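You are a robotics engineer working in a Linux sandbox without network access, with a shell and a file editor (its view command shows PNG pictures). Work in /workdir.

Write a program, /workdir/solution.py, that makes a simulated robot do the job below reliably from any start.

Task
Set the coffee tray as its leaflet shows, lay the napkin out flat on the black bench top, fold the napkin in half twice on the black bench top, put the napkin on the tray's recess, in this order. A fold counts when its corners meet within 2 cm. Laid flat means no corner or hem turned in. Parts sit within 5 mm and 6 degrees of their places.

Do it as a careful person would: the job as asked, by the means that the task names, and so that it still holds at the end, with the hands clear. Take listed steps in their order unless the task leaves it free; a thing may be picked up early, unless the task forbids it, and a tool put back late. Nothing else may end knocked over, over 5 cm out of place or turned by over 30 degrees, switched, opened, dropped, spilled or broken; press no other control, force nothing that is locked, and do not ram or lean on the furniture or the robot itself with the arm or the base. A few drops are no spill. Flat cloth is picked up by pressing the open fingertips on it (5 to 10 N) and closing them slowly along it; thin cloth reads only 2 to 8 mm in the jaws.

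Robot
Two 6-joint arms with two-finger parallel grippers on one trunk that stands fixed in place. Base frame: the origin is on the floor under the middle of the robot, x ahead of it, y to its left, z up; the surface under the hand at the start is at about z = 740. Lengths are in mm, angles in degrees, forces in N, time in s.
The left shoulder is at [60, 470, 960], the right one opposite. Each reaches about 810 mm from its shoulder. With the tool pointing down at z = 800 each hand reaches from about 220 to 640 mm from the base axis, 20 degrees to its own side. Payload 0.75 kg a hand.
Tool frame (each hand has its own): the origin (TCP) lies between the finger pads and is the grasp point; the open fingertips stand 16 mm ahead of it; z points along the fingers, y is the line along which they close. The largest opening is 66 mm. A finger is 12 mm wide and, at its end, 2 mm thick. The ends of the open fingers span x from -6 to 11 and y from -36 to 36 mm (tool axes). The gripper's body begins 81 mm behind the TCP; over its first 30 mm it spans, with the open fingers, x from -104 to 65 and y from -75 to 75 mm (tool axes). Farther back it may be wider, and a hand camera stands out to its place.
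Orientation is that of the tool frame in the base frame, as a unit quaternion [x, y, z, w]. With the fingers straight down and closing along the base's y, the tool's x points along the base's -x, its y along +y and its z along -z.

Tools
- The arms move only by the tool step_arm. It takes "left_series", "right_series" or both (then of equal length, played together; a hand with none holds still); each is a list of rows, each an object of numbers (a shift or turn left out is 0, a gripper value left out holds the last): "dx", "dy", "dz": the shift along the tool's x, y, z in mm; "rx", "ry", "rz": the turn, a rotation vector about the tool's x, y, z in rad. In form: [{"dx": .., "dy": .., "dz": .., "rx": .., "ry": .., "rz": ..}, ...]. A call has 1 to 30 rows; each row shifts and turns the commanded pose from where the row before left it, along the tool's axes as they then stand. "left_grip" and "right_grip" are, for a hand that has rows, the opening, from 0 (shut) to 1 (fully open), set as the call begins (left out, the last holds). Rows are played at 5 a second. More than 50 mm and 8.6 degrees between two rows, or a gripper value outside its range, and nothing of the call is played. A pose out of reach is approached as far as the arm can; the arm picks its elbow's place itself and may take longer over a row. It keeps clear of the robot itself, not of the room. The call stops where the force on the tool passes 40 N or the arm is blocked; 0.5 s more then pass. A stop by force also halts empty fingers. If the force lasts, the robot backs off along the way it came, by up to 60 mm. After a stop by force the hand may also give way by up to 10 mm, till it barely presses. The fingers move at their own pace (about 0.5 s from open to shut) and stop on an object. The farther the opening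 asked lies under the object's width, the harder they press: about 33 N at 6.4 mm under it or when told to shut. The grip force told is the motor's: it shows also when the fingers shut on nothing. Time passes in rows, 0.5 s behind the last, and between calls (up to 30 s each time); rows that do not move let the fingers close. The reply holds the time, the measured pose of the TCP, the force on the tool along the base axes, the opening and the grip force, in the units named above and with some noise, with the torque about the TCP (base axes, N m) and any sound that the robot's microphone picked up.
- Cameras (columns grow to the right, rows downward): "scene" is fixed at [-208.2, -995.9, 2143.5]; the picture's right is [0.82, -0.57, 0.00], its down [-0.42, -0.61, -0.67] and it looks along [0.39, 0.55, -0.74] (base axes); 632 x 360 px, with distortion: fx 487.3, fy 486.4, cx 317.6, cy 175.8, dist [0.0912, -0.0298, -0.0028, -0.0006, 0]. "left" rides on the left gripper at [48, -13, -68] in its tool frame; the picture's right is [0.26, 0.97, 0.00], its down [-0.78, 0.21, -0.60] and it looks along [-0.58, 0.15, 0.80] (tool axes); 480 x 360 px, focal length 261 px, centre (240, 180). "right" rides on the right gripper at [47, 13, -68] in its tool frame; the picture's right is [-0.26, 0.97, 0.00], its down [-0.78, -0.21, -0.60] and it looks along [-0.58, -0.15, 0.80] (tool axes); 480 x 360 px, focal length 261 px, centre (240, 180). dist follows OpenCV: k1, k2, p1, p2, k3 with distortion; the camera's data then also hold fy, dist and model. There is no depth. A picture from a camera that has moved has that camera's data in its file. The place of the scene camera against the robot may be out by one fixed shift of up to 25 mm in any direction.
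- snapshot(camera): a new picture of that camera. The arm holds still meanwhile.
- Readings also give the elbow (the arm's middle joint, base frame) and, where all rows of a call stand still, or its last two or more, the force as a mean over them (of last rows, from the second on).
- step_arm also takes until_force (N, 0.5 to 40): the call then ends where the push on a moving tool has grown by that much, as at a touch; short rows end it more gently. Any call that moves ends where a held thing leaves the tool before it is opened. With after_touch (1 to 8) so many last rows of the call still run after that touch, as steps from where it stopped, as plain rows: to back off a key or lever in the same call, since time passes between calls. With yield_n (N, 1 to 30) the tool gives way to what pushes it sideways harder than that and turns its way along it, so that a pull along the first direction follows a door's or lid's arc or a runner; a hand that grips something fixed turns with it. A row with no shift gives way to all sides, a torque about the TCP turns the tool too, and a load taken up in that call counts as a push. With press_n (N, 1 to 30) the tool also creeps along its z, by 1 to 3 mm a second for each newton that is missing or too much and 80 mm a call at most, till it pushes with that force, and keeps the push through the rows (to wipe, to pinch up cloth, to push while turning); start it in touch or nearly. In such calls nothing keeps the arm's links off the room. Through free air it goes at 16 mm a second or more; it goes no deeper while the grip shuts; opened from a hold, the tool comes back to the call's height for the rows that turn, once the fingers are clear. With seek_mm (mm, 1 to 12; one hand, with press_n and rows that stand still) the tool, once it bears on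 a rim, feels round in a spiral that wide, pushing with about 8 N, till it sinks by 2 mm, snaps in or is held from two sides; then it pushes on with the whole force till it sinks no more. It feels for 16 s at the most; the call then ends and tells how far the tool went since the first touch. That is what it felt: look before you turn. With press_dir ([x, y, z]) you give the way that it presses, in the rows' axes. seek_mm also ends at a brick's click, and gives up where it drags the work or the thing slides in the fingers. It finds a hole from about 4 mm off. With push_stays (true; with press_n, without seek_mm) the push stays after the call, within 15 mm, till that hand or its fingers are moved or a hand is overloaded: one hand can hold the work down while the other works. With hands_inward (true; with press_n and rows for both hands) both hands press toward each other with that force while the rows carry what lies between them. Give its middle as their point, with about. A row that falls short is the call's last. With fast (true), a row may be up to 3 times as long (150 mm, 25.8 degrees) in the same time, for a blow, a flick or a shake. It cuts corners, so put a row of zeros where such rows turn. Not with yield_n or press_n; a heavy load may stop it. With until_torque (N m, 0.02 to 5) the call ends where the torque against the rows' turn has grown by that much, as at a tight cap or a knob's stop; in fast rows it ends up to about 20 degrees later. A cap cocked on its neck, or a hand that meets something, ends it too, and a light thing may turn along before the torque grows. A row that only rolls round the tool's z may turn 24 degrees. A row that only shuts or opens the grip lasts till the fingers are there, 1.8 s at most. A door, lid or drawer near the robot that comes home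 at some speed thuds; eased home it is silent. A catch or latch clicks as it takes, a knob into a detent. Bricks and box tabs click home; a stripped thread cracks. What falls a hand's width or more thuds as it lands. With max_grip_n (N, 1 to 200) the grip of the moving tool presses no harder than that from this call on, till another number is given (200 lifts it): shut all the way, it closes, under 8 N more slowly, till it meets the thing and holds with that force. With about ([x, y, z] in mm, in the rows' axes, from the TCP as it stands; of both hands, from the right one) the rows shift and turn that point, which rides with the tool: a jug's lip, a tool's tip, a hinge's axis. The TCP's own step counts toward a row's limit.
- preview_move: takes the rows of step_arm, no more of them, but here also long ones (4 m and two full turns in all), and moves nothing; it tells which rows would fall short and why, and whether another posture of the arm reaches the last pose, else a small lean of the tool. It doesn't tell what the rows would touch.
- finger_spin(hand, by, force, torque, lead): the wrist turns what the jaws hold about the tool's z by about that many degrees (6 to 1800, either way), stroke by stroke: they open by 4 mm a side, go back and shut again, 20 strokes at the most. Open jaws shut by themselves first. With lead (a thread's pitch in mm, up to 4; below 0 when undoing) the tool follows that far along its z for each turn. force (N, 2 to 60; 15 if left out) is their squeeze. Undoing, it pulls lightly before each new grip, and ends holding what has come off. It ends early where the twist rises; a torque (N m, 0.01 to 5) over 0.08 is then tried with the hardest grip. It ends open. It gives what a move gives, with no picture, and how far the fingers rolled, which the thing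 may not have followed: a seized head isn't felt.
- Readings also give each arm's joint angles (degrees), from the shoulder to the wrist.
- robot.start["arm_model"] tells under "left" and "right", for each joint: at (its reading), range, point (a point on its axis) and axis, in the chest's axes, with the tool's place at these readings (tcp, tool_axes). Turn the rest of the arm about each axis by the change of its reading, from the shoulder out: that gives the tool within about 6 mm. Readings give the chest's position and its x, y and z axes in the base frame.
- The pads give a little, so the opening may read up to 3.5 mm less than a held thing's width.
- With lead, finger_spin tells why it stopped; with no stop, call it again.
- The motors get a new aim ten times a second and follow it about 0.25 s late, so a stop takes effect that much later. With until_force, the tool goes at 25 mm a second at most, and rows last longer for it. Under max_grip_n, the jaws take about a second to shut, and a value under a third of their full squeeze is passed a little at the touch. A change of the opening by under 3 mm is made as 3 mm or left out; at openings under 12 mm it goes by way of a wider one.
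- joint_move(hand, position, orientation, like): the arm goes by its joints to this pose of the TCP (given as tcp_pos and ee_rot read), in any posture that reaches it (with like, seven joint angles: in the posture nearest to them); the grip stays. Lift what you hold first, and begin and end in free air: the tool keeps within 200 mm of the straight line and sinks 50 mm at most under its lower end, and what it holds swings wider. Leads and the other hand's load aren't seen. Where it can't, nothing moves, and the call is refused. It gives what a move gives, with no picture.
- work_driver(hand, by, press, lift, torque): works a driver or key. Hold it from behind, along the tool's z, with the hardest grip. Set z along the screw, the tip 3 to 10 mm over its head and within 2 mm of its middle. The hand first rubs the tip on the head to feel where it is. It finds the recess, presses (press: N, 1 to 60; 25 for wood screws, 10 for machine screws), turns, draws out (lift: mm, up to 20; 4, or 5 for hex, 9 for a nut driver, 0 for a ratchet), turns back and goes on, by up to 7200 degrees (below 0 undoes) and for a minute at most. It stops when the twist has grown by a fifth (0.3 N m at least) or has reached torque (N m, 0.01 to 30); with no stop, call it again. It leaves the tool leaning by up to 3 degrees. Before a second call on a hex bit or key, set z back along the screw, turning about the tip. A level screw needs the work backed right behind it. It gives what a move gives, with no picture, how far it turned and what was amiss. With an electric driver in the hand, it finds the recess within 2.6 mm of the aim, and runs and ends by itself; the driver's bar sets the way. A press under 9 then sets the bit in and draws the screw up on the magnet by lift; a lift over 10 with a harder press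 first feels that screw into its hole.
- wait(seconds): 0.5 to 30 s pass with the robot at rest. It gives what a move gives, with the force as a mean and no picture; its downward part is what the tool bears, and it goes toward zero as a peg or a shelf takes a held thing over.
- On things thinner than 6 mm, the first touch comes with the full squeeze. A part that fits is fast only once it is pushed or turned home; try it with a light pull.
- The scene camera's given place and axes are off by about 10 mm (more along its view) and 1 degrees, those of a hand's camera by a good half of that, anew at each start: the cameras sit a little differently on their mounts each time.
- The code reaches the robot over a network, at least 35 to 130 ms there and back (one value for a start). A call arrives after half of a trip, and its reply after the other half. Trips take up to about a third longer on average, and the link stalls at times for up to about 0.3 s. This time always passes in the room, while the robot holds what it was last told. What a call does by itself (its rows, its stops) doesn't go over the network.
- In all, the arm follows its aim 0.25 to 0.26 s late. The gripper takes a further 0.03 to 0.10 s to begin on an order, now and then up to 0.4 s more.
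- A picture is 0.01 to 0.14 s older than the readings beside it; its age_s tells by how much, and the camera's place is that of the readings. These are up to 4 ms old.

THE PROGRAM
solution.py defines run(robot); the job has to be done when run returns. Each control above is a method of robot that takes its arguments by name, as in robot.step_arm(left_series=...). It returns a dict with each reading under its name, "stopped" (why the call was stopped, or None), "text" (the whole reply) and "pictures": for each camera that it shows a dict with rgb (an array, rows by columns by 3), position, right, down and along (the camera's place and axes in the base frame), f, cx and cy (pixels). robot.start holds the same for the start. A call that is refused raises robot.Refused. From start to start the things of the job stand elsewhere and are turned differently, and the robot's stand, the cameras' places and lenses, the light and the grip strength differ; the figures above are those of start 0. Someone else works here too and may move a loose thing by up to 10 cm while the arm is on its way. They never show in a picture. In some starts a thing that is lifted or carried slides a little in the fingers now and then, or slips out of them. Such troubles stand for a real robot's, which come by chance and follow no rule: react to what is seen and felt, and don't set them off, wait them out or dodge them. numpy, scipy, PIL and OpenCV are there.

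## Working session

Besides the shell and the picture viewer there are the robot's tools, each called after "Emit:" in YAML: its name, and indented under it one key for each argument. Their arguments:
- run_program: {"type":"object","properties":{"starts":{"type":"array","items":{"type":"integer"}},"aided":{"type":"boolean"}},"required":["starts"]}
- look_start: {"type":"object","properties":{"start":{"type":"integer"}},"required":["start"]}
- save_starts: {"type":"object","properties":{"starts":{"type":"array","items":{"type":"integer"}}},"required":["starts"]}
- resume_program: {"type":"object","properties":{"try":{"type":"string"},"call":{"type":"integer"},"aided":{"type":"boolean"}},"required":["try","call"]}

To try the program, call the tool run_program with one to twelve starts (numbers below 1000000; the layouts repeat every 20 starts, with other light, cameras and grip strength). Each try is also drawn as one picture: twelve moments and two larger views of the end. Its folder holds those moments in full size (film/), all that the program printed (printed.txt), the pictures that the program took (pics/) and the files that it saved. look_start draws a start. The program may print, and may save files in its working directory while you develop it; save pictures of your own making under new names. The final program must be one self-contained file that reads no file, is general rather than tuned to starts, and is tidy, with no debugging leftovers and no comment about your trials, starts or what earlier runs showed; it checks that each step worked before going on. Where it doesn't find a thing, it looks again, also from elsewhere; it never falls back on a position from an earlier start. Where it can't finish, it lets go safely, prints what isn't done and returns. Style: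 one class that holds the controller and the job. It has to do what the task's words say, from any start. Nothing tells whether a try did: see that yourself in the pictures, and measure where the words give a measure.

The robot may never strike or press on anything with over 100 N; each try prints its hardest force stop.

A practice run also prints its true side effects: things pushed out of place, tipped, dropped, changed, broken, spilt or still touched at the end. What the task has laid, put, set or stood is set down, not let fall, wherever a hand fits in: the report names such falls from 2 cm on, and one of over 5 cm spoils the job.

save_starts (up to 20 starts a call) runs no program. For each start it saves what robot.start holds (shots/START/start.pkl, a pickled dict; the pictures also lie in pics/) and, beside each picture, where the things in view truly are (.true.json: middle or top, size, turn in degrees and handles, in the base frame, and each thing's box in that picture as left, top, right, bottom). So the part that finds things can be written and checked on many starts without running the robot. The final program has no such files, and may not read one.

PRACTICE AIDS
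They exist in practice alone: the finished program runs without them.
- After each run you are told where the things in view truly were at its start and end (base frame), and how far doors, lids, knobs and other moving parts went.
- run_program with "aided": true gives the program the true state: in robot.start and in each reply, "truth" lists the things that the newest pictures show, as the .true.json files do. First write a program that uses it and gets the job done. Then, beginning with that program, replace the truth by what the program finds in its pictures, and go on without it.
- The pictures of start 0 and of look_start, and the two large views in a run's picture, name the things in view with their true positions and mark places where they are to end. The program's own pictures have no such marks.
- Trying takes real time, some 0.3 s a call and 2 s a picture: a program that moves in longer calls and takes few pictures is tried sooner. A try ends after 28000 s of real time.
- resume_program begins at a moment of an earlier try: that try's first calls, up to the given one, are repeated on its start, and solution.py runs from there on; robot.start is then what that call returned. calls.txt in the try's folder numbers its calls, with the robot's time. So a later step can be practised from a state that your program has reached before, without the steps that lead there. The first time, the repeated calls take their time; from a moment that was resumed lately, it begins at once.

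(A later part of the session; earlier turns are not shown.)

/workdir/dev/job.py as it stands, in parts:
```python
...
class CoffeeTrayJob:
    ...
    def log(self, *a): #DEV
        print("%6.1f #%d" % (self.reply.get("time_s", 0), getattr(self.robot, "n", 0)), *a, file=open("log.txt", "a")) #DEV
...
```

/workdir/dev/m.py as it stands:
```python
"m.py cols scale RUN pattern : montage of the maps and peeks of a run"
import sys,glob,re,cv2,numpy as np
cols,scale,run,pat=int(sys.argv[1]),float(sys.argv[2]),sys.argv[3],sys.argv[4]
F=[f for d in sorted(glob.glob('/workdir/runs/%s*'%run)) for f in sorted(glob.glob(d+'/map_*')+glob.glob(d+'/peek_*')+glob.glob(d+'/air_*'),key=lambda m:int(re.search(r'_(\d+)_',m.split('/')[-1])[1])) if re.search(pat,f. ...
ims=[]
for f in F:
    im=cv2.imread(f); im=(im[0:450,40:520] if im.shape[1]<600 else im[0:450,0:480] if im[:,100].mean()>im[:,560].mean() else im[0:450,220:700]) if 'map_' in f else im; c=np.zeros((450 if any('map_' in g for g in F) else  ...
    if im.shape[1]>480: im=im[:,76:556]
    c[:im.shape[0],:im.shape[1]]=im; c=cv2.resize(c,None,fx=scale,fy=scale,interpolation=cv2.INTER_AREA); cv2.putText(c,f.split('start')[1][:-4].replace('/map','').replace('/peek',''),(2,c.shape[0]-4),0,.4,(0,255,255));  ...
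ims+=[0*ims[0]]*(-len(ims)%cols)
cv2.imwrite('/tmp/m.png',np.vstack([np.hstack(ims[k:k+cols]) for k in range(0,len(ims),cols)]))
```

View /tmp/m.png

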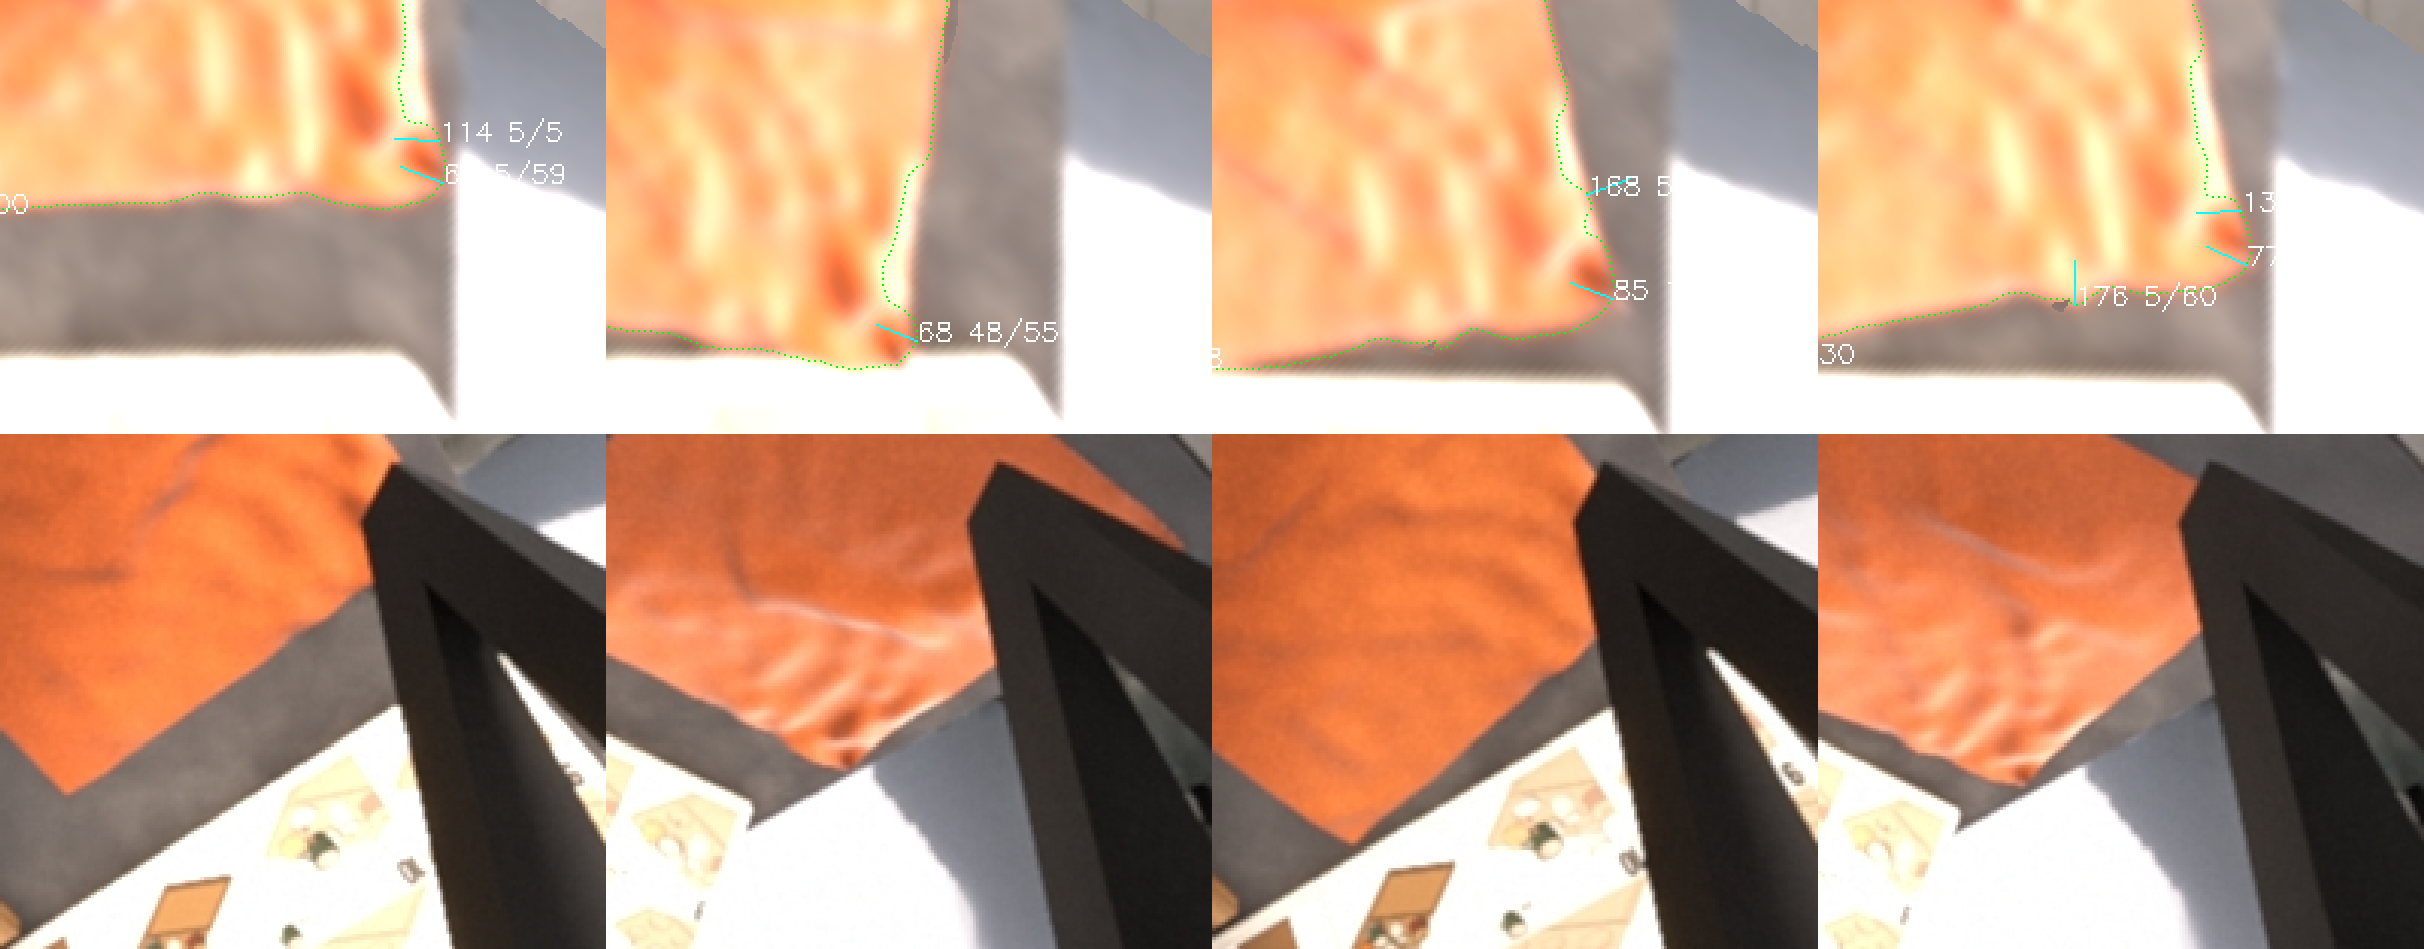

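```bash
cd /workdir; cat src/20_camera.py | head -120; cat dev/replay.py; python3 - <<'E'
import cv2,numpy as np
im=cv2.imread('/workdir/runs/115_start5/pics/195_left.png')[...,::-1]
np.set_printoptions(linewidth=250)
for r in (212,218,224):
    print(r,[tuple(im[r,c]) for c in range(274,296,2)])
E
```

```text
    # ---------------------------------------------------------------- pictures

    @staticmethod
    def given_pose(picture):
        axes = np.stack([picture["right"], picture["down"], picture["along"]], 1)
        return np.array(picture["position"], float), Rotation.from_matrix(axes).as_matrix()

    def make_view(self, camera, picture):
        eye, axes = self.given_pose(picture)
        rgb = cv2.GaussianBlur(np.asarray(picture["rgb"], np.float32), (0, 0), 0.7)
        view = Record(camera=camera, rgb=rgb, eye=eye, axes=axes, dist=picture.get("dist"),
                      focal=np.array([picture["f"], picture.get("fy", picture["f"])]),
                      centre=np.array([picture["cx"], picture["cy"]]) - 0.5,
                      free=np.ones(rgb.shape[:2], np.float32))
        if camera in SIDE:
            tool = axes @ self.mount[camera][1].T
            view.q, view.gap = self.inverse(camera, eye - tool @ self.mount[camera][0], tool), self.gap[camera]
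            self.place_view(view)
        return view

    def snap(self, camera):
        return self.make_view(camera, self.robot.snapshot(camera=camera)["pictures"][camera])

    def camera_pose(self, hand, q, errors):
        position, axes = self.true_pose(hand, q, errors)
        eye, eye_axes = self.camera_on_tool(hand, errors)
        return position + axes @ eye, axes @ eye_axes

    def place_view(self, view):
        """Brings a hand camera's pose, and the mask of what its fingers leave free, up to the calibration."""
        view.tool = self.true_pose(view.camera, view.q)
        view.eye, view.axes = self.camera_pose(view.camera, view.q, self.estimate[ERRORS[view.camera]])
        view.free = np.ones(view.rgb.shape[:2], np.float32)
        for piece in self.finger_pieces(view.gap):
            self.blank(view, view.free, view.tool[0] + piece @ view.tool[1].T)

    @staticmethod
    def project(view, points, pose=None):
        """Pixels of points; those behind the camera land far outside the picture."""
        eye, axes = pose or (view.eye, view.axes)
        local = (points - eye) @ axes
        xy = local[..., :2] / np.maximum(local[..., 2:], 1e-3)
        if view.dist is not None:
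            k1, k2, p1, p2, k3 = view.dist
            x, y = xy[..., 0], xy[..., 1]
            r2 = np.minimum(x * x + y * y, 1.0)
            radial = 1 + r2 * (k1 + r2 * (k2 + r2 * k3))
            xy = np.stack([x * radial + 2 * p1 * x * y + p2 * (r2 + 2 * x * x),
                           y * radial + 2 * p2 * x * y + p1 * (r2 + 2 * y * y)], -1)
        return xy * view.focal + view.centre

    def blank(self, view, mask, points, grow=3):
        """Clears the convex outline of these points in a mask."""
        points = points[(points - view.eye) @ view.axes[:, 2] > 4]
        if len(points) > 2:
            hull = cv2.convexHull(np.clip(self.project(view, points), -5000, 5000).round().astype(np.int32))
            cv2.fillConvexPoly(mask, hull, 0)
            if grow:
                cv2.polylines(mask, [hull], True, 0, 2 * grow)

    def from_above(self, view, image, grid, outside=0.0):
        """An image resampled at a grid of points in the room."""
        return sample(image, self.project(view, grid), outside)

    @staticmethod
    def level_grid(low, high, z, pitch):
        """Points of a level rectangle; the first index runs along x, the second along y."""
        x, y = np.meshgrid(np.arange(low[0], high[0], pitch), np.arange(low[1], high[1], pitch), indexing="ij")
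        return np.stack([x, y, np.full(x.shape, z)], -1)

    def across(self, view, points, tangents, outward, pose):
        """Pixels of points on an edge, and the edge's outward normals in the picture."""
        pixels = self.project(view, points, pose)
        along = unit(self.project(view, points + 0.1 * tangents, pose) - pixels)
        normals = along[:, ::-1] * [-1, 1]
        side = np.sum((self.project(view, points + 0.1 * outward, pose) - pixels) * normals, 1)
        return pixels, normals * np.where(side < 0, -1, 1)[:, None]

    @staticmethod
    def profiles(image, free, pixels, normals, reach):
        """Slopes of an image per pixel along lines across an edge, the offsets, and where they are seen."""
        offsets = np.arange(-np.ceil(reach) - 1, np.ceil(reach) + 1.1, 0.5)
        lines = pixels[:, None] + offsets[:, None] * normals[:, None]
        return np.gradient(sample(image, lines), 0.5, axis=1), offsets, sample(free, lines) > 0.99

    @staticmethod
    def peaks(response, offsets, seen, least):
        """Offset of the strongest response on each line, and whether it is a clear one."""
        response = np.where(ndimage.minimum_filter1d(seen, 3, axis=1, mode="constant"), response, -np.inf)
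        best = np.clip(response.argmax(1), 1, len(offsets) - 2)
        a, b, c = (np.maximum(response[np.arange(len(best)), best + k], -1e3) for k in (-1, 0, 1))
        found = (b > least) & (a > -1e3) & (c > -1e3) & seen[:, len(offsets) // 2]
        return offsets[best] + 0.5 * np.clip(0.5 * (a - c) / np.minimum(a - 2 * b + c, -1e-6), -0.5, 0.5), found

    def aim(self, hand, target, distance, axes):
        """Tool position at which the hand's camera looks at a target from this distance."""
        eye, eye_axes = self.camera_on_tool(hand)
        return target - axes @ (eye + distance * eye_axes[:, 2])

    def look_down(self, hand, target, distance, heading=None, least_tilt=-24):
        """Takes a picture of a place from as steeply above it as the arm allows, with a heading near the given one."""
        outward = bearing(target - self.shoulder(hand))
        aside = 0.0 if heading is None else wrap(heading - outward)
        for share, tilt in itertools.product((1.0, 0.7, 0.4, 0.0), range(least_tilt, 45, 4)):
            axes = tool_axes(outward + share * aside, tilt)
            position = self.aim(hand, target, distance, axes)
            position[2] = max(position[2], BENCH_Z + 125)
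            if self.reaches(hand, position, axes, 5) and min(self.clearance(position, axes, OPENING),
                                                             self.room_beside(hand, position, axes)) > 25:
                self.swing_to(hand, position, axes, gap=OPENING, rest=3)
                self.heading[hand] = outward + share * aside
                return self.snap(hand)
        return self.look_down(hand, target + 0.1 * at_height([400.0, 0.0] - target[:2], 0), distance + 15, heading, least_tilt)
import sys; sys.path.insert(0,'/workdir/dev')
from lib import load, pickle
import job, numpy as np, cv2
from job import *
from mont import mont
np.set_printoptions(precision=2,suppress=True,linewidth=200)
class Fake:
    Refused=Exception
    def __init__(s,L): s.start=L[0][2]
def open_run(run):
    L=load(f'/workdir/runs/{run}/log.pkl')
    if L[1][0]=='note' and 'mount' in L[1][1]:
        J=CoffeeTrayJob.__new__(CoffeeTrayJob); J.mount=L[1][1]['mount']; J.reading={}; J.gap={'left':66,'right':66}; J.parts={}; J.held={'left':None,'right':None}; J.estimate=L[1][1]['est']
    else: J=CoffeeTrayJob(Fake(L))
    return L,J
def views(L,J,setcal=True):
    """yields (index, call number, view, last note)"""
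    note=None; n=0
    for i,(name,kw,r) in enumerate(L):
        if name=='note':
            note=kw
            if setcal and 'est' in kw: J.estimate=kw['est'].copy(); J.covariance=kw['cov'].copy()
            continue
        n+=name!='start'
        if 'left_tcp_pos' in r: J.note(r)
        if name=='snapshot':
            v=J.make_view(kw['camera'],r['pictures'][kw['camera']]); v.raw=r['pictures'][kw['camera']]['rgb']; v.truth=r.get('truth'); v.n=n
            yield i,n,v,note
def bgr(rgb): return np.clip(rgb,0,255).astype(np.uint8)[...,::-1].copy()
212 [(np.uint8(255), np.uint8(178), np.uint8(134)), (np.uint8(255), np.uint8(185), np.uint8(139)), (np.uint8(255), np.uint8(184), np.uint8(135)), (np.uint8(255), np.uint8(176), np.uint8(128)), (np.uint8(254), np.uint8(166), np.uint8(119)), (np.uint8(255), np.uint8(161), np.uint8(114)), (np.uint8(255), np.uint8(158), np.uint8(111)), (np.uint8(255), np.uint8(158), np.uint8(111)), (np.uint8(255), np.uint8(158), np.uint8(110)), (np.uint8(255), np.uint8(159), np.uint8(111)), (np.uint8(255), np.uint8(159), np.uint8(111))]
218 [(np.uint8(254), np.uint8(164), np.uint8(110)), (np.uint8(255), np.uint8(166), np.uint8(115)), (np.uint8(255), np.uint8(164), np.uint8(113)), (np.uint8(254), np.uint8(150), np.uint8(99)), (np.uint8(254), np.uint8(143), np.uint8(90)), (np.uint8(254), np.uint8(144), np.uint8(89)), (np.uint8(255), np.uint8(148), np.uint8(94)), (np.uint8(255), np.uint8(156), np.uint8(102)), (np.uint8(253), np.uint8(161), np.uint8(109)), (np.uint8(253), np.uint8(164), np.uint8(115)), (np.uint8(255), np.uint8(166), np.uint8(120))]
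224 [(np.uint8(249), np.uint8(145), np.uint8(99)), (np.uint8(245), np.uint8(136), np.uint8(90)), (np.uint8(235), np.uint8(123), np.uint8(77)), (np.uint8(241), np.uint8(127), np.uint8(78)), (np.uint8(248), np.uint8(141), np.uint8(91)), (np.uint8(249), np.uint8(167), np.uint8(119)), (np.uint8(255), np.uint8(206), np.uint8(165)), (np.uint8(255), np.uint8(220), np.uint8(187)), (np.uint8(205), np.uint8(165), np.uint8(143)), (np.uint8(147), np.uint8(119), np.uint8(108)), (np.uint8(137), np.uint8(121), np.uint8(115))]
```

```bash
cd /workdir; for s in 4 11; do echo "=== $s"; awk '{split($2,a,"#"); if (a[2]>=38 && a[2]<=66) print}' runs/115_start$s/log.txt | cut -c1-200; done; echo == 7; awk '{split($2,a,"#"); if (a[2]>=38 && a[2]<=72) print}' runs/115_start7/log.txt | cut -c1-200; echo == 6; awk '{split($2,a,"#"); if (a[2]>=38 && a[2]<=72) print}' runs/115_start6/log.txt | cut -c1-200;  echo == 10; awk '{split($2,a,"#"); if (a[2]>=38 && a[2]<=80) print}' runs/115_start10/log.txt | cut -c1-200; python3 dev/m.py 8 0.5 115 "holds|nearl"
```

```text
=== 4
  83.2 #40 TRUTH survey 0.45 [[47, -38, 45], [142, 217, 9], [389, 164, 19], [114, 194, 3]] 0.46 811.0
  85.6 #42 TRUTH near [[47, -38, 46], [142, 217, 9], [389, 164, 19], [114, 194, 3]] 0.46 811.0
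  85.6 #42 corner left [142. 220.] 130 [58, 230] 70
  92.8 #47 press left 36.0 [0.73 0.01 2.72] [-4.0, 3.0, 13.6] -77 -77 0
  95.9 #48 soft ('left', 5.6)
  96.7 #49 firm ('left', 5.6)
  98.8 #50 STOPPED stopped in row 5 (left hand): the held thing left the tool; the commanded pose is now the measured one []
  98.8 #50 ALOFT ['right']
 125.6 #63 TRUTH survey 0.32 [[37, 54, 2], [175, 147, 1], [323, 156, 22], [173, 194, 1]] 0.33 787.0
 125.6 #63 CHECKPOINT c63 call 63
 125.6 #63 kite [199. 192.]
 125.6 #63 TRUTH from [[-161, -137, 2], [-23, -44, 1], [124, -35, 22], [-25, 2, 1]] 0.33 787.0
=== 11
  87.0 #41 TRUTH survey 0.49 [[43, -28, 26], [133, 239, 7], [383, 165, 16], [105, 195, 2]] 0.49 810.0
  89.7 #43 TRUTH near [[43, -28, 26], [133, 238, 7], [383, 164, 16], [105, 195, 2]] 0.48 810.0
  89.7 #43 corner left [137. 238.] 100 [83, 216] 22
  97.0 #48 press left 35.7 [1.27 0.58 2.8 ] [1.2, 1.1, 15.8] -67 -67 0
 100.0 #49 soft ('left', 1.7)
 100.8 #50 firm ('left', 1.7)
 102.7 #51 STOPPED stopped in row 4 (left hand): the held thing left the tool; the commanded pose is now the measured one []
 102.7 #51 ALOFT ['right']
 130.3 #64 TRUTH survey 0.34 [[18, 59, 1], [148, 164, 3], [334, 171, 4], [144, 200, 1]] 0.34 789.0
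 130.3 #64 CHECKPOINT c64 call 64
 130.3 #64 kite [180. 167.]
 130.3 #64 TRUTH from [[-161, -107, 1], [-31, -2, 3], [154, 4, 4], [-35, 33, 1]] 0.34 789.0
== 7
  82.8 #40 TRUTH survey 0.45 [[55, 26, 35], [121, 260, 1], [386, 219, 10], [100, 268, 1]] 0.47 812.0
  85.2 #42 TRUTH near [[55, 26, 36], [121, 260, 1], [386, 219, 10], [100, 268, 1]] 0.47 812.0
  85.2 #42 corner left [102. 268.] 94 [145, 239] 10
  91.2 #47 press left 35.8 [-0.11  0.65  2.12] [1.5, -1.3, 12.8] -53 -53 0
  94.2 #48 soft ('left', 1.9)
  95.0 #49 firm ('left', 1.9)
 101.8 #51 pull 213 1.8 -11.0 1.7 1.7
 103.1 #52 pull 225 1.2 -10.9 1.7 1.7
 104.3 #53 pull 234 2.0 -9.6 1.7 1.7
 105.7 #54 pull 239 3.0 -7.5 1.7 1.7
 105.7 #54 TRUTH taut [[-9, -8, -18], [93, 211, -21], [131, 253, -242], [96, 228, -26]] 0.14 1085.0
 105.7 #54 LAY toward 235 1.7 1.7
 115.8 #56 TRUTH laid [[42, 67, 1], [54, 322, 1], [293, 381, 12], [40, 334, 12]] 0.45 765.0
 138.1 #72 TRUTH survey 0.50 [[50, 50, 3], [53, 331, 1], [296, 377, 13], [24, 333, 1]] 0.5 759.0
 138.1 #72 CHECKPOINT c72 call 72
 138.1 #72 kite [ 60. 315.]
 138.1 #72 TRUTH from [[-8, -263, 3], [-5, 17, 1], [237, 63, 13], [-34, 19, 1]] 0.5 759.0
== 6
  86.7 #41 TRUTH survey 0.40 [[151, 228, 1], [49, -23, 72], [136, 216, 3], [325, 119, 28]] 0.42 825.0
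  90.4 #43 TRUTH near [[151, 228, 1], [49, -22, 72], [136, 216, 3], [325, 119, 28]] 0.42 826.0
  90.4 #43 corner left [155. 223.] 104 [59, 245] 36
  98.0 #48 press left 35.6 [ 1.56 -0.48  2.31] [-1.0, 0.0, 13.4] -77 -77 0
 100.8 #49 soft ('left', 9.0)
 101.6 #50 firm ('left', 9.0)
 108.7 #52 pull 226 -0.1 1.0 2.9 0.7
 110.1 #53 pull 238 0.2 0.9 2.9 0.7
 111.6 #54 pull 246 2.5 1.2 2.9 0.7
 111.6 #54 TRUTH taut [[100, 252, 6], [-11, -11, 17], [100, 247, -2], [151, 204, -218]] 0.17 1102.0
 111.6 #54 LAY toward 242 2.9 0.7
 121.9 #56 TRUTH laid [[25, 315, 15], [36, 41, 25], [29, 312, 6], [234, 294, 21]] 0.41 774.0
 144.6 #71 TRUTH survey 0.42 [[18, 314, 10], [50, 32, 7], [14, 302, 5], [233, 293, 21]] 0.44 769.0
 144.6 #71 CHECKPOINT c71 call 71
 144.6 #71 kite [ 59. 291.]
 144.6 #71 TRUTH from [[-39, 23, 10], [-7, -258, 7], [-43, 11, 5], [175, 2, 21]] 0.44 769.0
== 10
  89.8 #44 TRUTH survey 0.29 [[35, 17, 9], [88, 132, 5], [345, 82, 35], [300, 86, 20]] 0.32 826.0
  92.4 #46 TRUTH near [[35, 18, 10], [88, 132, 5], [345, 82, 35], [300, 86, 20]] 0.32 826.0
  92.4 #46 corner left [253. 174.] 101 [144, 191] 16
 102.7 #53 press left 36.1 [ 2.09 -1.22  1.41] [4.1, -3.6, 13.7] -93 -93 0
 105.6 #54 soft ('left', 3.0)
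 106.4 #55 firm ('left', 3.0)
 114.2 #57 pull 237 1.7 -1.5 1.7 1.5
 115.3 #58 pull 248 0.5 -2.3 1.7 1.5
 116.7 #59 pull 259 -0.2 -1.7 1.7 1.5
 118.1 #60 pull 266 1.6 -1.4 1.7 1.5
 119.5 #61 pull 271 1.8 0.8 1.7 1.5
 119.5 #61 TRUTH taut [[-11, 12, -46], [-29, 28, -155], [113, 265, -179], [141, 230, -49]] 0.17 1100.0
 119.5 #61 LAY toward 267 1.7 1.5
 129.3 #63 TRUTH laid [[82, 66, 0], [206, 67, 1], [204, 362, 2], [112, 329, 9]] 0.59 782.0
 153.1 #80 TRUTH survey 0.62 [[86, 62, 2], [204, 69, 1], [197, 363, 2], [110, 326, 10]] 0.62 763.0
 153.1 #80 CHECKPOINT c80 call 80
 153.1 #80 kite [185. 324.]
 153.1 #80 TRUTH from [[-98, -261, 2], [19, -254, 1], [12, 39, 2], [-74, 2, 10]] 0.62 763.0
```

View /tmp/m.png

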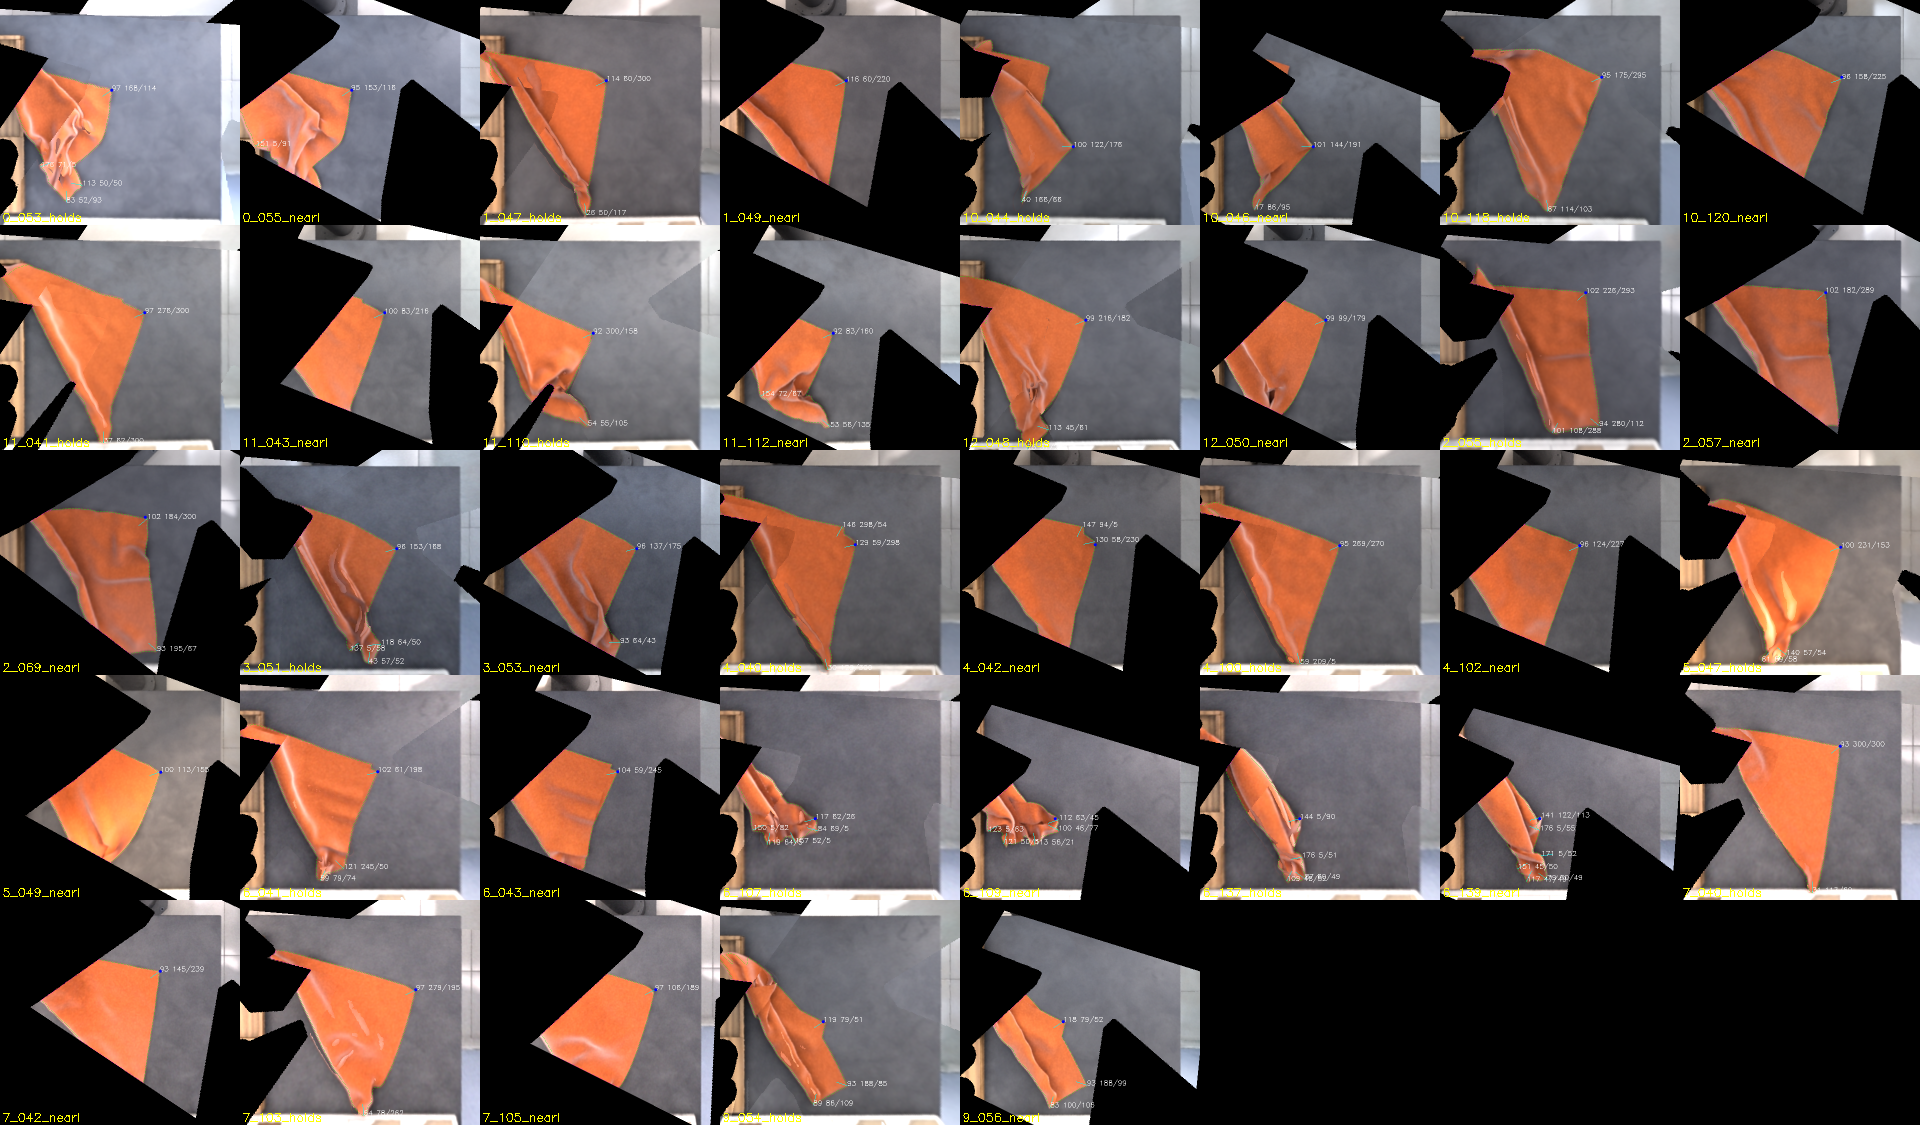

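```bash
cd /workdir; for d in runs/114_start*; do echo "=== $d"; grep -E "CHECKPOINT flat|MIDLINE|soft \('right|SHAPE|LAYERS|FOLD2|end hold|OFF \[|present|RESULT" $d/log.txt | cut -c1-170; done
```

```text
=== runs/114_start1
 182.5 #100 CHECKPOINT flat100 call 100
 182.5 #100 present [ -2. -34.   0.] -7 0.98 [[162.0, 84.0], [146.0, 319.0]]
 207.1 #114 MIDLINE [[146.0, 52.0], [154.0, 292.0]]
 256.8 #138 SHAPE [152. 307.] [ 8. 16.  3. 11.] fill 0.936 turn -1 true [19, 22, 291, 293, 304, 281]
 286.4 #156 end hold [2.1] [144.  395.7] [143.3 409.8]
 286.4 #156 FOLD2 [139. 129.]
 307.6 #167 OFF [-31. 297.] 2
 307.6 #167 SHAPE [157. 151.] [ 7. 13.  6.  9.] fill 0.928 turn -2 true [12, 20, 22, 26, 19, 20]
 355.6 #198 end hold [1.8, 1.8, 1.8] [172.6 395.8] [172.3 411. ]
 355.6 #198 LAYERS short 1.80 true [11, 22, 22, 24, 19, 18]
 543.5 #301 CHECKPOINT flat301 call 301
 543.5 #301 present [ -4. -31.   0.] -6 0.97 [[161.0, 83.0], [150.0, 315.0]]
 564.6 #313 MIDLINE [[151.0, 53.0], [156.0, 291.0]]
 615.3 #338 SHAPE [150. 306.] [6. 7. 9. 1.] fill 0.958 turn -1 true [2, 4, 292, 294, 295, 291]
 644.9 #356 end hold [1.8] [145.1 395.6] [144.1 407.1]
 644.9 #356 FOLD2 [147. 131.]
 663.5 #366 OFF [-28. 303.] 0
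 663.5 #366 SHAPE [156. 149.] [ 3.  7.  5. 17.] fill 0.954 turn 0 true [2, 2, 8, 10, 9, 3]
 697.1 #386 end hold [2.8, 2.8, 2.8] [179. 395.] [179.7 406.1]
 702.8 #390 end hold [3.1] [158.3 395.8] [159.8 408.2]
 702.8 #390 LAYERS 2.80 3.10 true [4, 5, 6, 13, 11, 8]
 731.8 #402 OFF [19.  7.] -3
 746.5 #413 OFF [6. 9.] -7
 746.5 #413 SHAPE [147. 145.] [ 3.  3. 11. 19.] fill 0.887 turn 7 true [4, 7, 8, 17, 14, 10]
 746.5 #413 RESULT done [4, 7, 8, 17, 14, 10]
=== runs/114_start13
 969.1 #468 RESULT budget
=== runs/114_start14
1026.7 #551 CHECKPOINT flat551 call 551
1029.3 #552 MIDLINE [[187.0, 93.0], [168.0, 323.0]]
1086.0 #579 SHAPE [152. 303.] [5. 7. 7. 4.] fill 0.962 turn 0 true [6, 7, 292, 294, 297, 289]
1114.1 #594 end hold [1.9] [142.9 395.8] [141.9 409.9]
1114.1 #594 FOLD2 [147. 135.]
1137.0 #606 OFF [-27. 294.] 2
1137.0 #606 SHAPE [159. 160.] [18. 21.  5. 10.] fill 0.872 turn -1 true [5, 6, 18, 19, 16, 3]
1189.6 #637 end hold [2.6, 2.6, 2.6] [179.4 397.1] [179.  412.5]
1195.5 #641 end hold [3.0] [159.7 395.9] [159.  412.5]
1195.5 #641 LAYERS 2.60 3.00 true [5, 6, 16, 18, 12, 4]
1195.5 #641 LAYERS short 2.60 true [5, 6, 16, 18, 12, 4]
1207.3 #647 RESULT budget
=== runs/114_start15
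 605.7 #321 CHECKPOINT flat321 call 321
 605.7 #321 present [-47.  -2.   0.] -10 0.97 [[213.0, 53.0], [185.0, 286.0]]
 627.1 #334 MIDLINE [[154.0, 58.0], [154.0, 288.0]]
 679.1 #359 SHAPE [149. 305.] [ 1. 10.  6.  3.] fill 0.954 turn 1 true [5, 9, 292, 294, 297, 289]
 710.0 #377 end hold [2.0] [141.8 394.5] [142.2 411. ]
 710.0 #377 FOLD2 [141. 136.]
 729.1 #387 OFF [-31. 302.] 2
 729.1 #387 SHAPE [159. 149.] [ 6. 10.  4.  4.] fill 0.920 turn -2 true [6, 9, 27, 30, 7, 28]
 776.3 #416 end hold [2.7, 2.7, 2.7] [173.4 398.5] [173.2 413.6]
 783.3 #421 end hold [3.1] [153.3 395.8] [153.2 413.5]
 783.3 #421 LAYERS 2.70 3.10 true [7, 9, 11, 14, 9, 8]
 811.3 #432 OFF [-6. -2.] 8
 811.3 #432 SHAPE [ 63. 161.] [10. 10.  3. 20.] fill 0.632 turn -8 true [7, 8, 13, 14, 4, 15]
1160.5 #606 RESULT budget
=== runs/114_start16
 892.6 #450 CHECKPOINT flat450 call 450
 896.5 #451 MIDLINE [[156.0, 86.0], [155.0, 323.0]]
 950.9 #477 SHAPE [149. 315.] [ 8. 11. 16. 13.] fill 0.943 turn -1 true [18, 22, 292, 292, 308, 276]
1319.1 #661 CHECKPOINT flat661 call 661
1323.1 #662 MIDLINE [[172.0, 50.0], [159.0, 282.0]]
1379.8 #689 SHAPE [152. 307.] [ 6. 14. 12.  8.] fill 0.948 turn 0 true [14, 22, 293, 293, 302, 283]
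1412.3 #707 end hold [2.0] [142.7 395.3] [142.4 409.9]
1412.3 #707 FOLD2 [140. 131.]
1435.6 #719 OFF [-32. 295.] 3
1435.6 #719 SHAPE [159. 153.] [12. 16.  4.  2.] fill 0.913 turn -3 true [13, 16, 25, 29, 19, 10]
1484.7 #748 end hold [1.1, 1.1, 1.1] [173.7 399.4] [173.7 414.9]
1484.7 #748 LAYERS short 1.10 true [9, 11, 23, 25, 17, 2]
1497.8 #754 RESULT budget
=== runs/114_start17
 990.0 #492 CHECKPOINT flat492 call 492
 990.0 #492 present [-20. -11.   0.] -5 0.95 [[175.0, 65.0], [169.0, 293.0]]
1010.2 #504 MIDLINE [[151.0, 60.0], [161.0, 285.0]]
1063.8 #528 SHAPE [148. 311.] [15. 25.  7. 13.] fill 0.900 turn -1 true [14, 17, 290, 294, 304, 280]
1268.2 #634 RESULT budget
=== runs/114_start19
1222.2 #659 RESULT budget
=== runs/114_start2
 856.0 #457 CHECKPOINT flat457 call 457
 860.0 #458 MIDLINE [[179.0, 31.0], [173.0, 259.0]]
 906.9 #481 SHAPE [150. 303.] [2. 4. 9. 3.] fill 0.952 turn -2 true [6, 13, 292, 294, 295, 291]
 939.8 #501 end hold [2.0] [140.2 395.4] [138.8 411.9]
 939.8 #501 FOLD2 [143. 143.]
 961.7 #513 OFF [-31. 306.] 3
 961.7 #513 SHAPE [154. 152.] [ 3.  6.  6. 10.] fill 0.961 turn -3 true [6, 11, 19, 23, 22, 24]
 996.6 #533 end hold [2.6, 2.6, 2.6] [173.2 394.5] [174.9 410.1]
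1002.0 #537 end hold [2.7] [153.3 395.2] [154.9 410.6]
1002.0 #537 LAYERS 2.60 2.70 true [7, 8, 12, 13, 9, 16]
1002.0 #537 LAYERS short 2.60 true [7, 8, 12, 13, 9, 16]
1013.6 #543 RESULT budget
=== runs/114_start3
 225.8 #131 CHECKPOINT flat131 call 131
 229.1 #132 MIDLINE [[179.0, 76.0], [157.0, 308.0]]
 281.6 #157 SHAPE [151. 305.] [ 5. 11.  6.  2.] fill 0.952 turn -1 true [6, 15, 288, 296, 301, 283]
 310.2 #173 end hold [1.9] [139.4 394.9] [139.7 408.7]
 310.2 #173 FOLD2 [143. 135.]
 329.5 #183 OFF [-32. 293.] 3
 329.5 #183 SHAPE [158. 152.] [12.  3.  5.  5.] fill 0.896 turn -3 true [13, 17, 21, 28, 14, 21]
 363.4 #202 end hold [1.6, 1.6, 1.6] [179.3 395.3] [181.1 404.6]
 363.4 #202 LAYERS short 1.60 true [11, 16, 18, 20, 9, 19]
 907.0 #489 RESULT budget
=== runs/114_start5
 924.2 #483 RESULT budget
=== runs/114_start7
 182.3 #101 CHECKPOINT flat101 call 101
 186.1 #102 MIDLINE [[180.0, 90.0], [155.0, 323.0]]
 236.9 #127 SHAPE [148. 309.] [ 5. 10.  3.  5.] fill 0.949 turn -1 true [5, 12, 291, 298, 301, 288]
 266.0 #144 end hold [1.9] [140.6 394.5] [141. 413.]
 266.0 #144 FOLD2 [141. 141.]
 285.6 #154 OFF [-29. 302.] 2
 285.6 #154 SHAPE [158. 151.] [ 6. 11.  8.  3.] fill 0.916 turn -2 true [12, 12, 13, 15, 4, 16]
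 333.8 #184 end hold [2.6, 2.6, 2.6] [170.5 398.1] [170.9 414.5]
 339.3 #188 end hold [2.9] [152.2 395.7] [150.9 414.1]
 339.3 #188 LAYERS 2.60 2.90 true [8, 10, 10, 13, 9, 9]
 339.3 #188 LAYERS short 2.60 true [8, 10, 10, 13, 9, 9]
 923.9 #505 RESULT budget
=== runs/114_start9
 927.7 #467 RESULT budget
```

```bash
cd /workdir; python3 - <<'E'
import glob,re,ast,numpy as np
for d in sorted(glob.glob('runs/11[0-4]_start*')):
    try: L=open(d+'/log.txt').read().split('\n')
    except: continue
    last=None;f=None
    for i,l in enumerate(L):
        if 'TRUTH survey' in l: last=l
        if ' faults ' in l: f=l
        if 'MIDLINE' in l and last:
            C=np.array(ast.literal_eval(re.search(r'\[\[.*\]\]',last).group(0)))
            sh=next((x for x in L[i:] if 'SHAPE' in x),'')
            dg=[round(np.linalg.norm(C[k]-C[k+2])) for k in (0,1)]
            hm=[round(np.linalg.norm(C[k]-C[k-1])) for k in range(4)]
            print(d[5:],dg,hm,'|',(f or '')[18:110],'|',sh[13:130])
E
```

```text
112_start0 [412, 407] [292, 288, 289, 288] |  0.97 [0.5 0.3 0.8 0.5] [292. 294. 287. 289.] [1. 4. 0. 0.] [417. 404.] | HAPE [149. 304.] [2. 6. 4. 3.] fill 0.963 turn -1 true [5, 9, 291, 291, 292, 290]
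112_start10 [407, 407] [290, 284, 287, 291] |  0.97 [0.3 0.3 0.2 0.8] [289. 295. 288. 283.] [0. 0. 2. 0.] [409. 408.] | HAPE [150. 303.] [ 3. 14.  5.  3.] fill 0.931 turn -2 true [7, 14, 288, 292, 295, 285]
112_start11 [417, 407] [295, 291, 289, 291] | 0.98 [0.2 0.4 0.5 0.1] [292. 292. 288. 285.] [0. 0. 0. 2.] [412. 406.] | HAPE [150. 304.] [ 4. 14.  6.  2.] fill 0.946 turn 1 true [8, 35, 287, 290, 295, 282]
112_start3 [416, 386] [292, 277, 277, 290] |  0.97 [0.6 0.7 0.3 0.4] [291. 280. 292. 283.] [0. 0. 1. 3.] [415. 395.] | HAPE [150. 309.] [ 5. 12.  8. 13.] fill 0.945 turn 1 true [13, 28, 282, 295, 308, 269]
112_start4 [416, 398] [291, 285, 290, 285] |  0.96 [0.3 0.3 0.3 0.4] [292. 284. 289. 285.] [0. 9. 0. 0.] [413. 400.] | HAPE [149. 305.] [ 3. 10.  4.  4.] fill 0.955 turn 0 true [12, 29, 279, 286, 295, 270]
112_start6 [411, 415] [295, 295, 290, 288] | 0.98 [0.2 0.3 0.5 0.6] [295. 293. 286. 284.] [0. 0. 0. 2.] [413. 406.] | HAPE [151. 311.] [15. 18.  8.  7.] fill 0.942 turn -1 true [11, 22, 292, 295, 305, 282]
112_start7 [408, 408] [285, 291, 294, 284] |  0.96 [0.4 0.3 0.9 0.4] [286. 288. 293. 286.] [0. 1. 0. 3.] [406. 409.] | HAPE [148. 308.] [13. 11.  7.  7.] fill 0.927 turn -1 true [13, 14, 287, 291, 299, 279]
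114_start1 [410, 403] [283, 290, 288, 288] |  0.98 [0.6 0.6 0.2 0.3] [285. 289. 298. 293.] [0. 1. 1. 1.] [417. 406.] | HAPE [152. 307.] [ 8. 16.  3. 11.] fill 0.936 turn -1 true [19, 22, 291, 293, 304, 281]
114_start1 [412, 411] [293, 293, 286, 292] |  0.97 [0.2 0.4 0.5 0.4] [293. 291. 289. 284.] [0. 0. 0. 6.] [408. 410.] | HAPE [150. 306.] [6. 7. 9. 1.] fill 0.958 turn -1 true [2, 4, 292, 294, 295, 291]
114_start14 [413, 403] [290, 290, 289, 286] |  0.97 [0.4 0.3 0.8 0.4] [287. 289. 290. 286.] [0. 1. 0. 1.] [415. 399.] | HAPE [152. 303.] [5. 7. 7. 4.] fill 0.962 turn 0 true [6, 7, 292, 294, 297, 289]
114_start15 [413, 402] [293, 286, 285, 289] |  0.97 [0.3 0.2 0.6 0.5] [288. 294. 286. 285.] [0. 0. 0. 0.] [413. 401.] | HAPE [149. 305.] [ 1. 10.  6.  3.] fill 0.954 turn 1 true [5, 9, 292, 294, 297, 289]
114_start16 [412, 405] [290, 293, 285, 286] |  0.97 [0.9 0.4 0.8 0.5] [282. 293. 292. 282.] [0. 7. 0. 0.] [415. 397.] | HAPE [149. 315.] [ 8. 11. 16. 13.] fill 0.943 turn -1 true [18, 22, 292, 292, 308, 276]
114_start16 [411, 415] [295, 293, 290, 291] |  0.98 [0.4 0.6 0.4 0.3] [284. 287. 298. 289.] [1. 3. 0. 1.] [408. 411.] | HAPE [152. 307.] [ 6. 14. 12.  8.] fill 0.948 turn 0 true [14, 22, 293, 293, 302, 283]
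114_start17 [413, 400] [295, 289, 277, 290] |  0.95 [0.5 0.4 0.9 0.2] [287. 293. 279. 281.] [0. 0. 3. 3.] [408. 399.] | HAPE [148. 311.] [15. 25.  7. 13.] fill 0.900 turn -1 true [14, 17, 290, 294, 304, 280]
114_start2 [411, 402] [282, 286, 294, 288] |  0.95 [0.4 0.7 0.4 0.6] [289. 285. 280. 285.] [2. 0. 0. 0.] [399. 406.] | HAPE [150. 303.] [2. 4. 9. 3.] fill 0.952 turn -2 true [6, 13, 292, 294, 295, 291]
114_start3 [420, 403] [293, 289, 291, 291] |  0.98 [0.4 0.3 0.4 0.2] [295. 288. 291. 289.] [0. 1. 0. 2.] [417. 406.] | HAPE [151. 305.] [ 5. 11.  6.  2.] fill 0.952 turn -1 true [6, 15, 288, 296, 301, 283]
114_start7 [419, 410] [292, 296, 292, 292] |  0.98 [0.3 0.3 0.3 0.2] [290. 289. 292. 294.] [0. 0. 3. 0.] [417. 408.] | HAPE [148. 309.] [ 5. 10.  3.  5.] fill 0.949 turn -1 true [5, 12, 291, 298, 301, 288]
```

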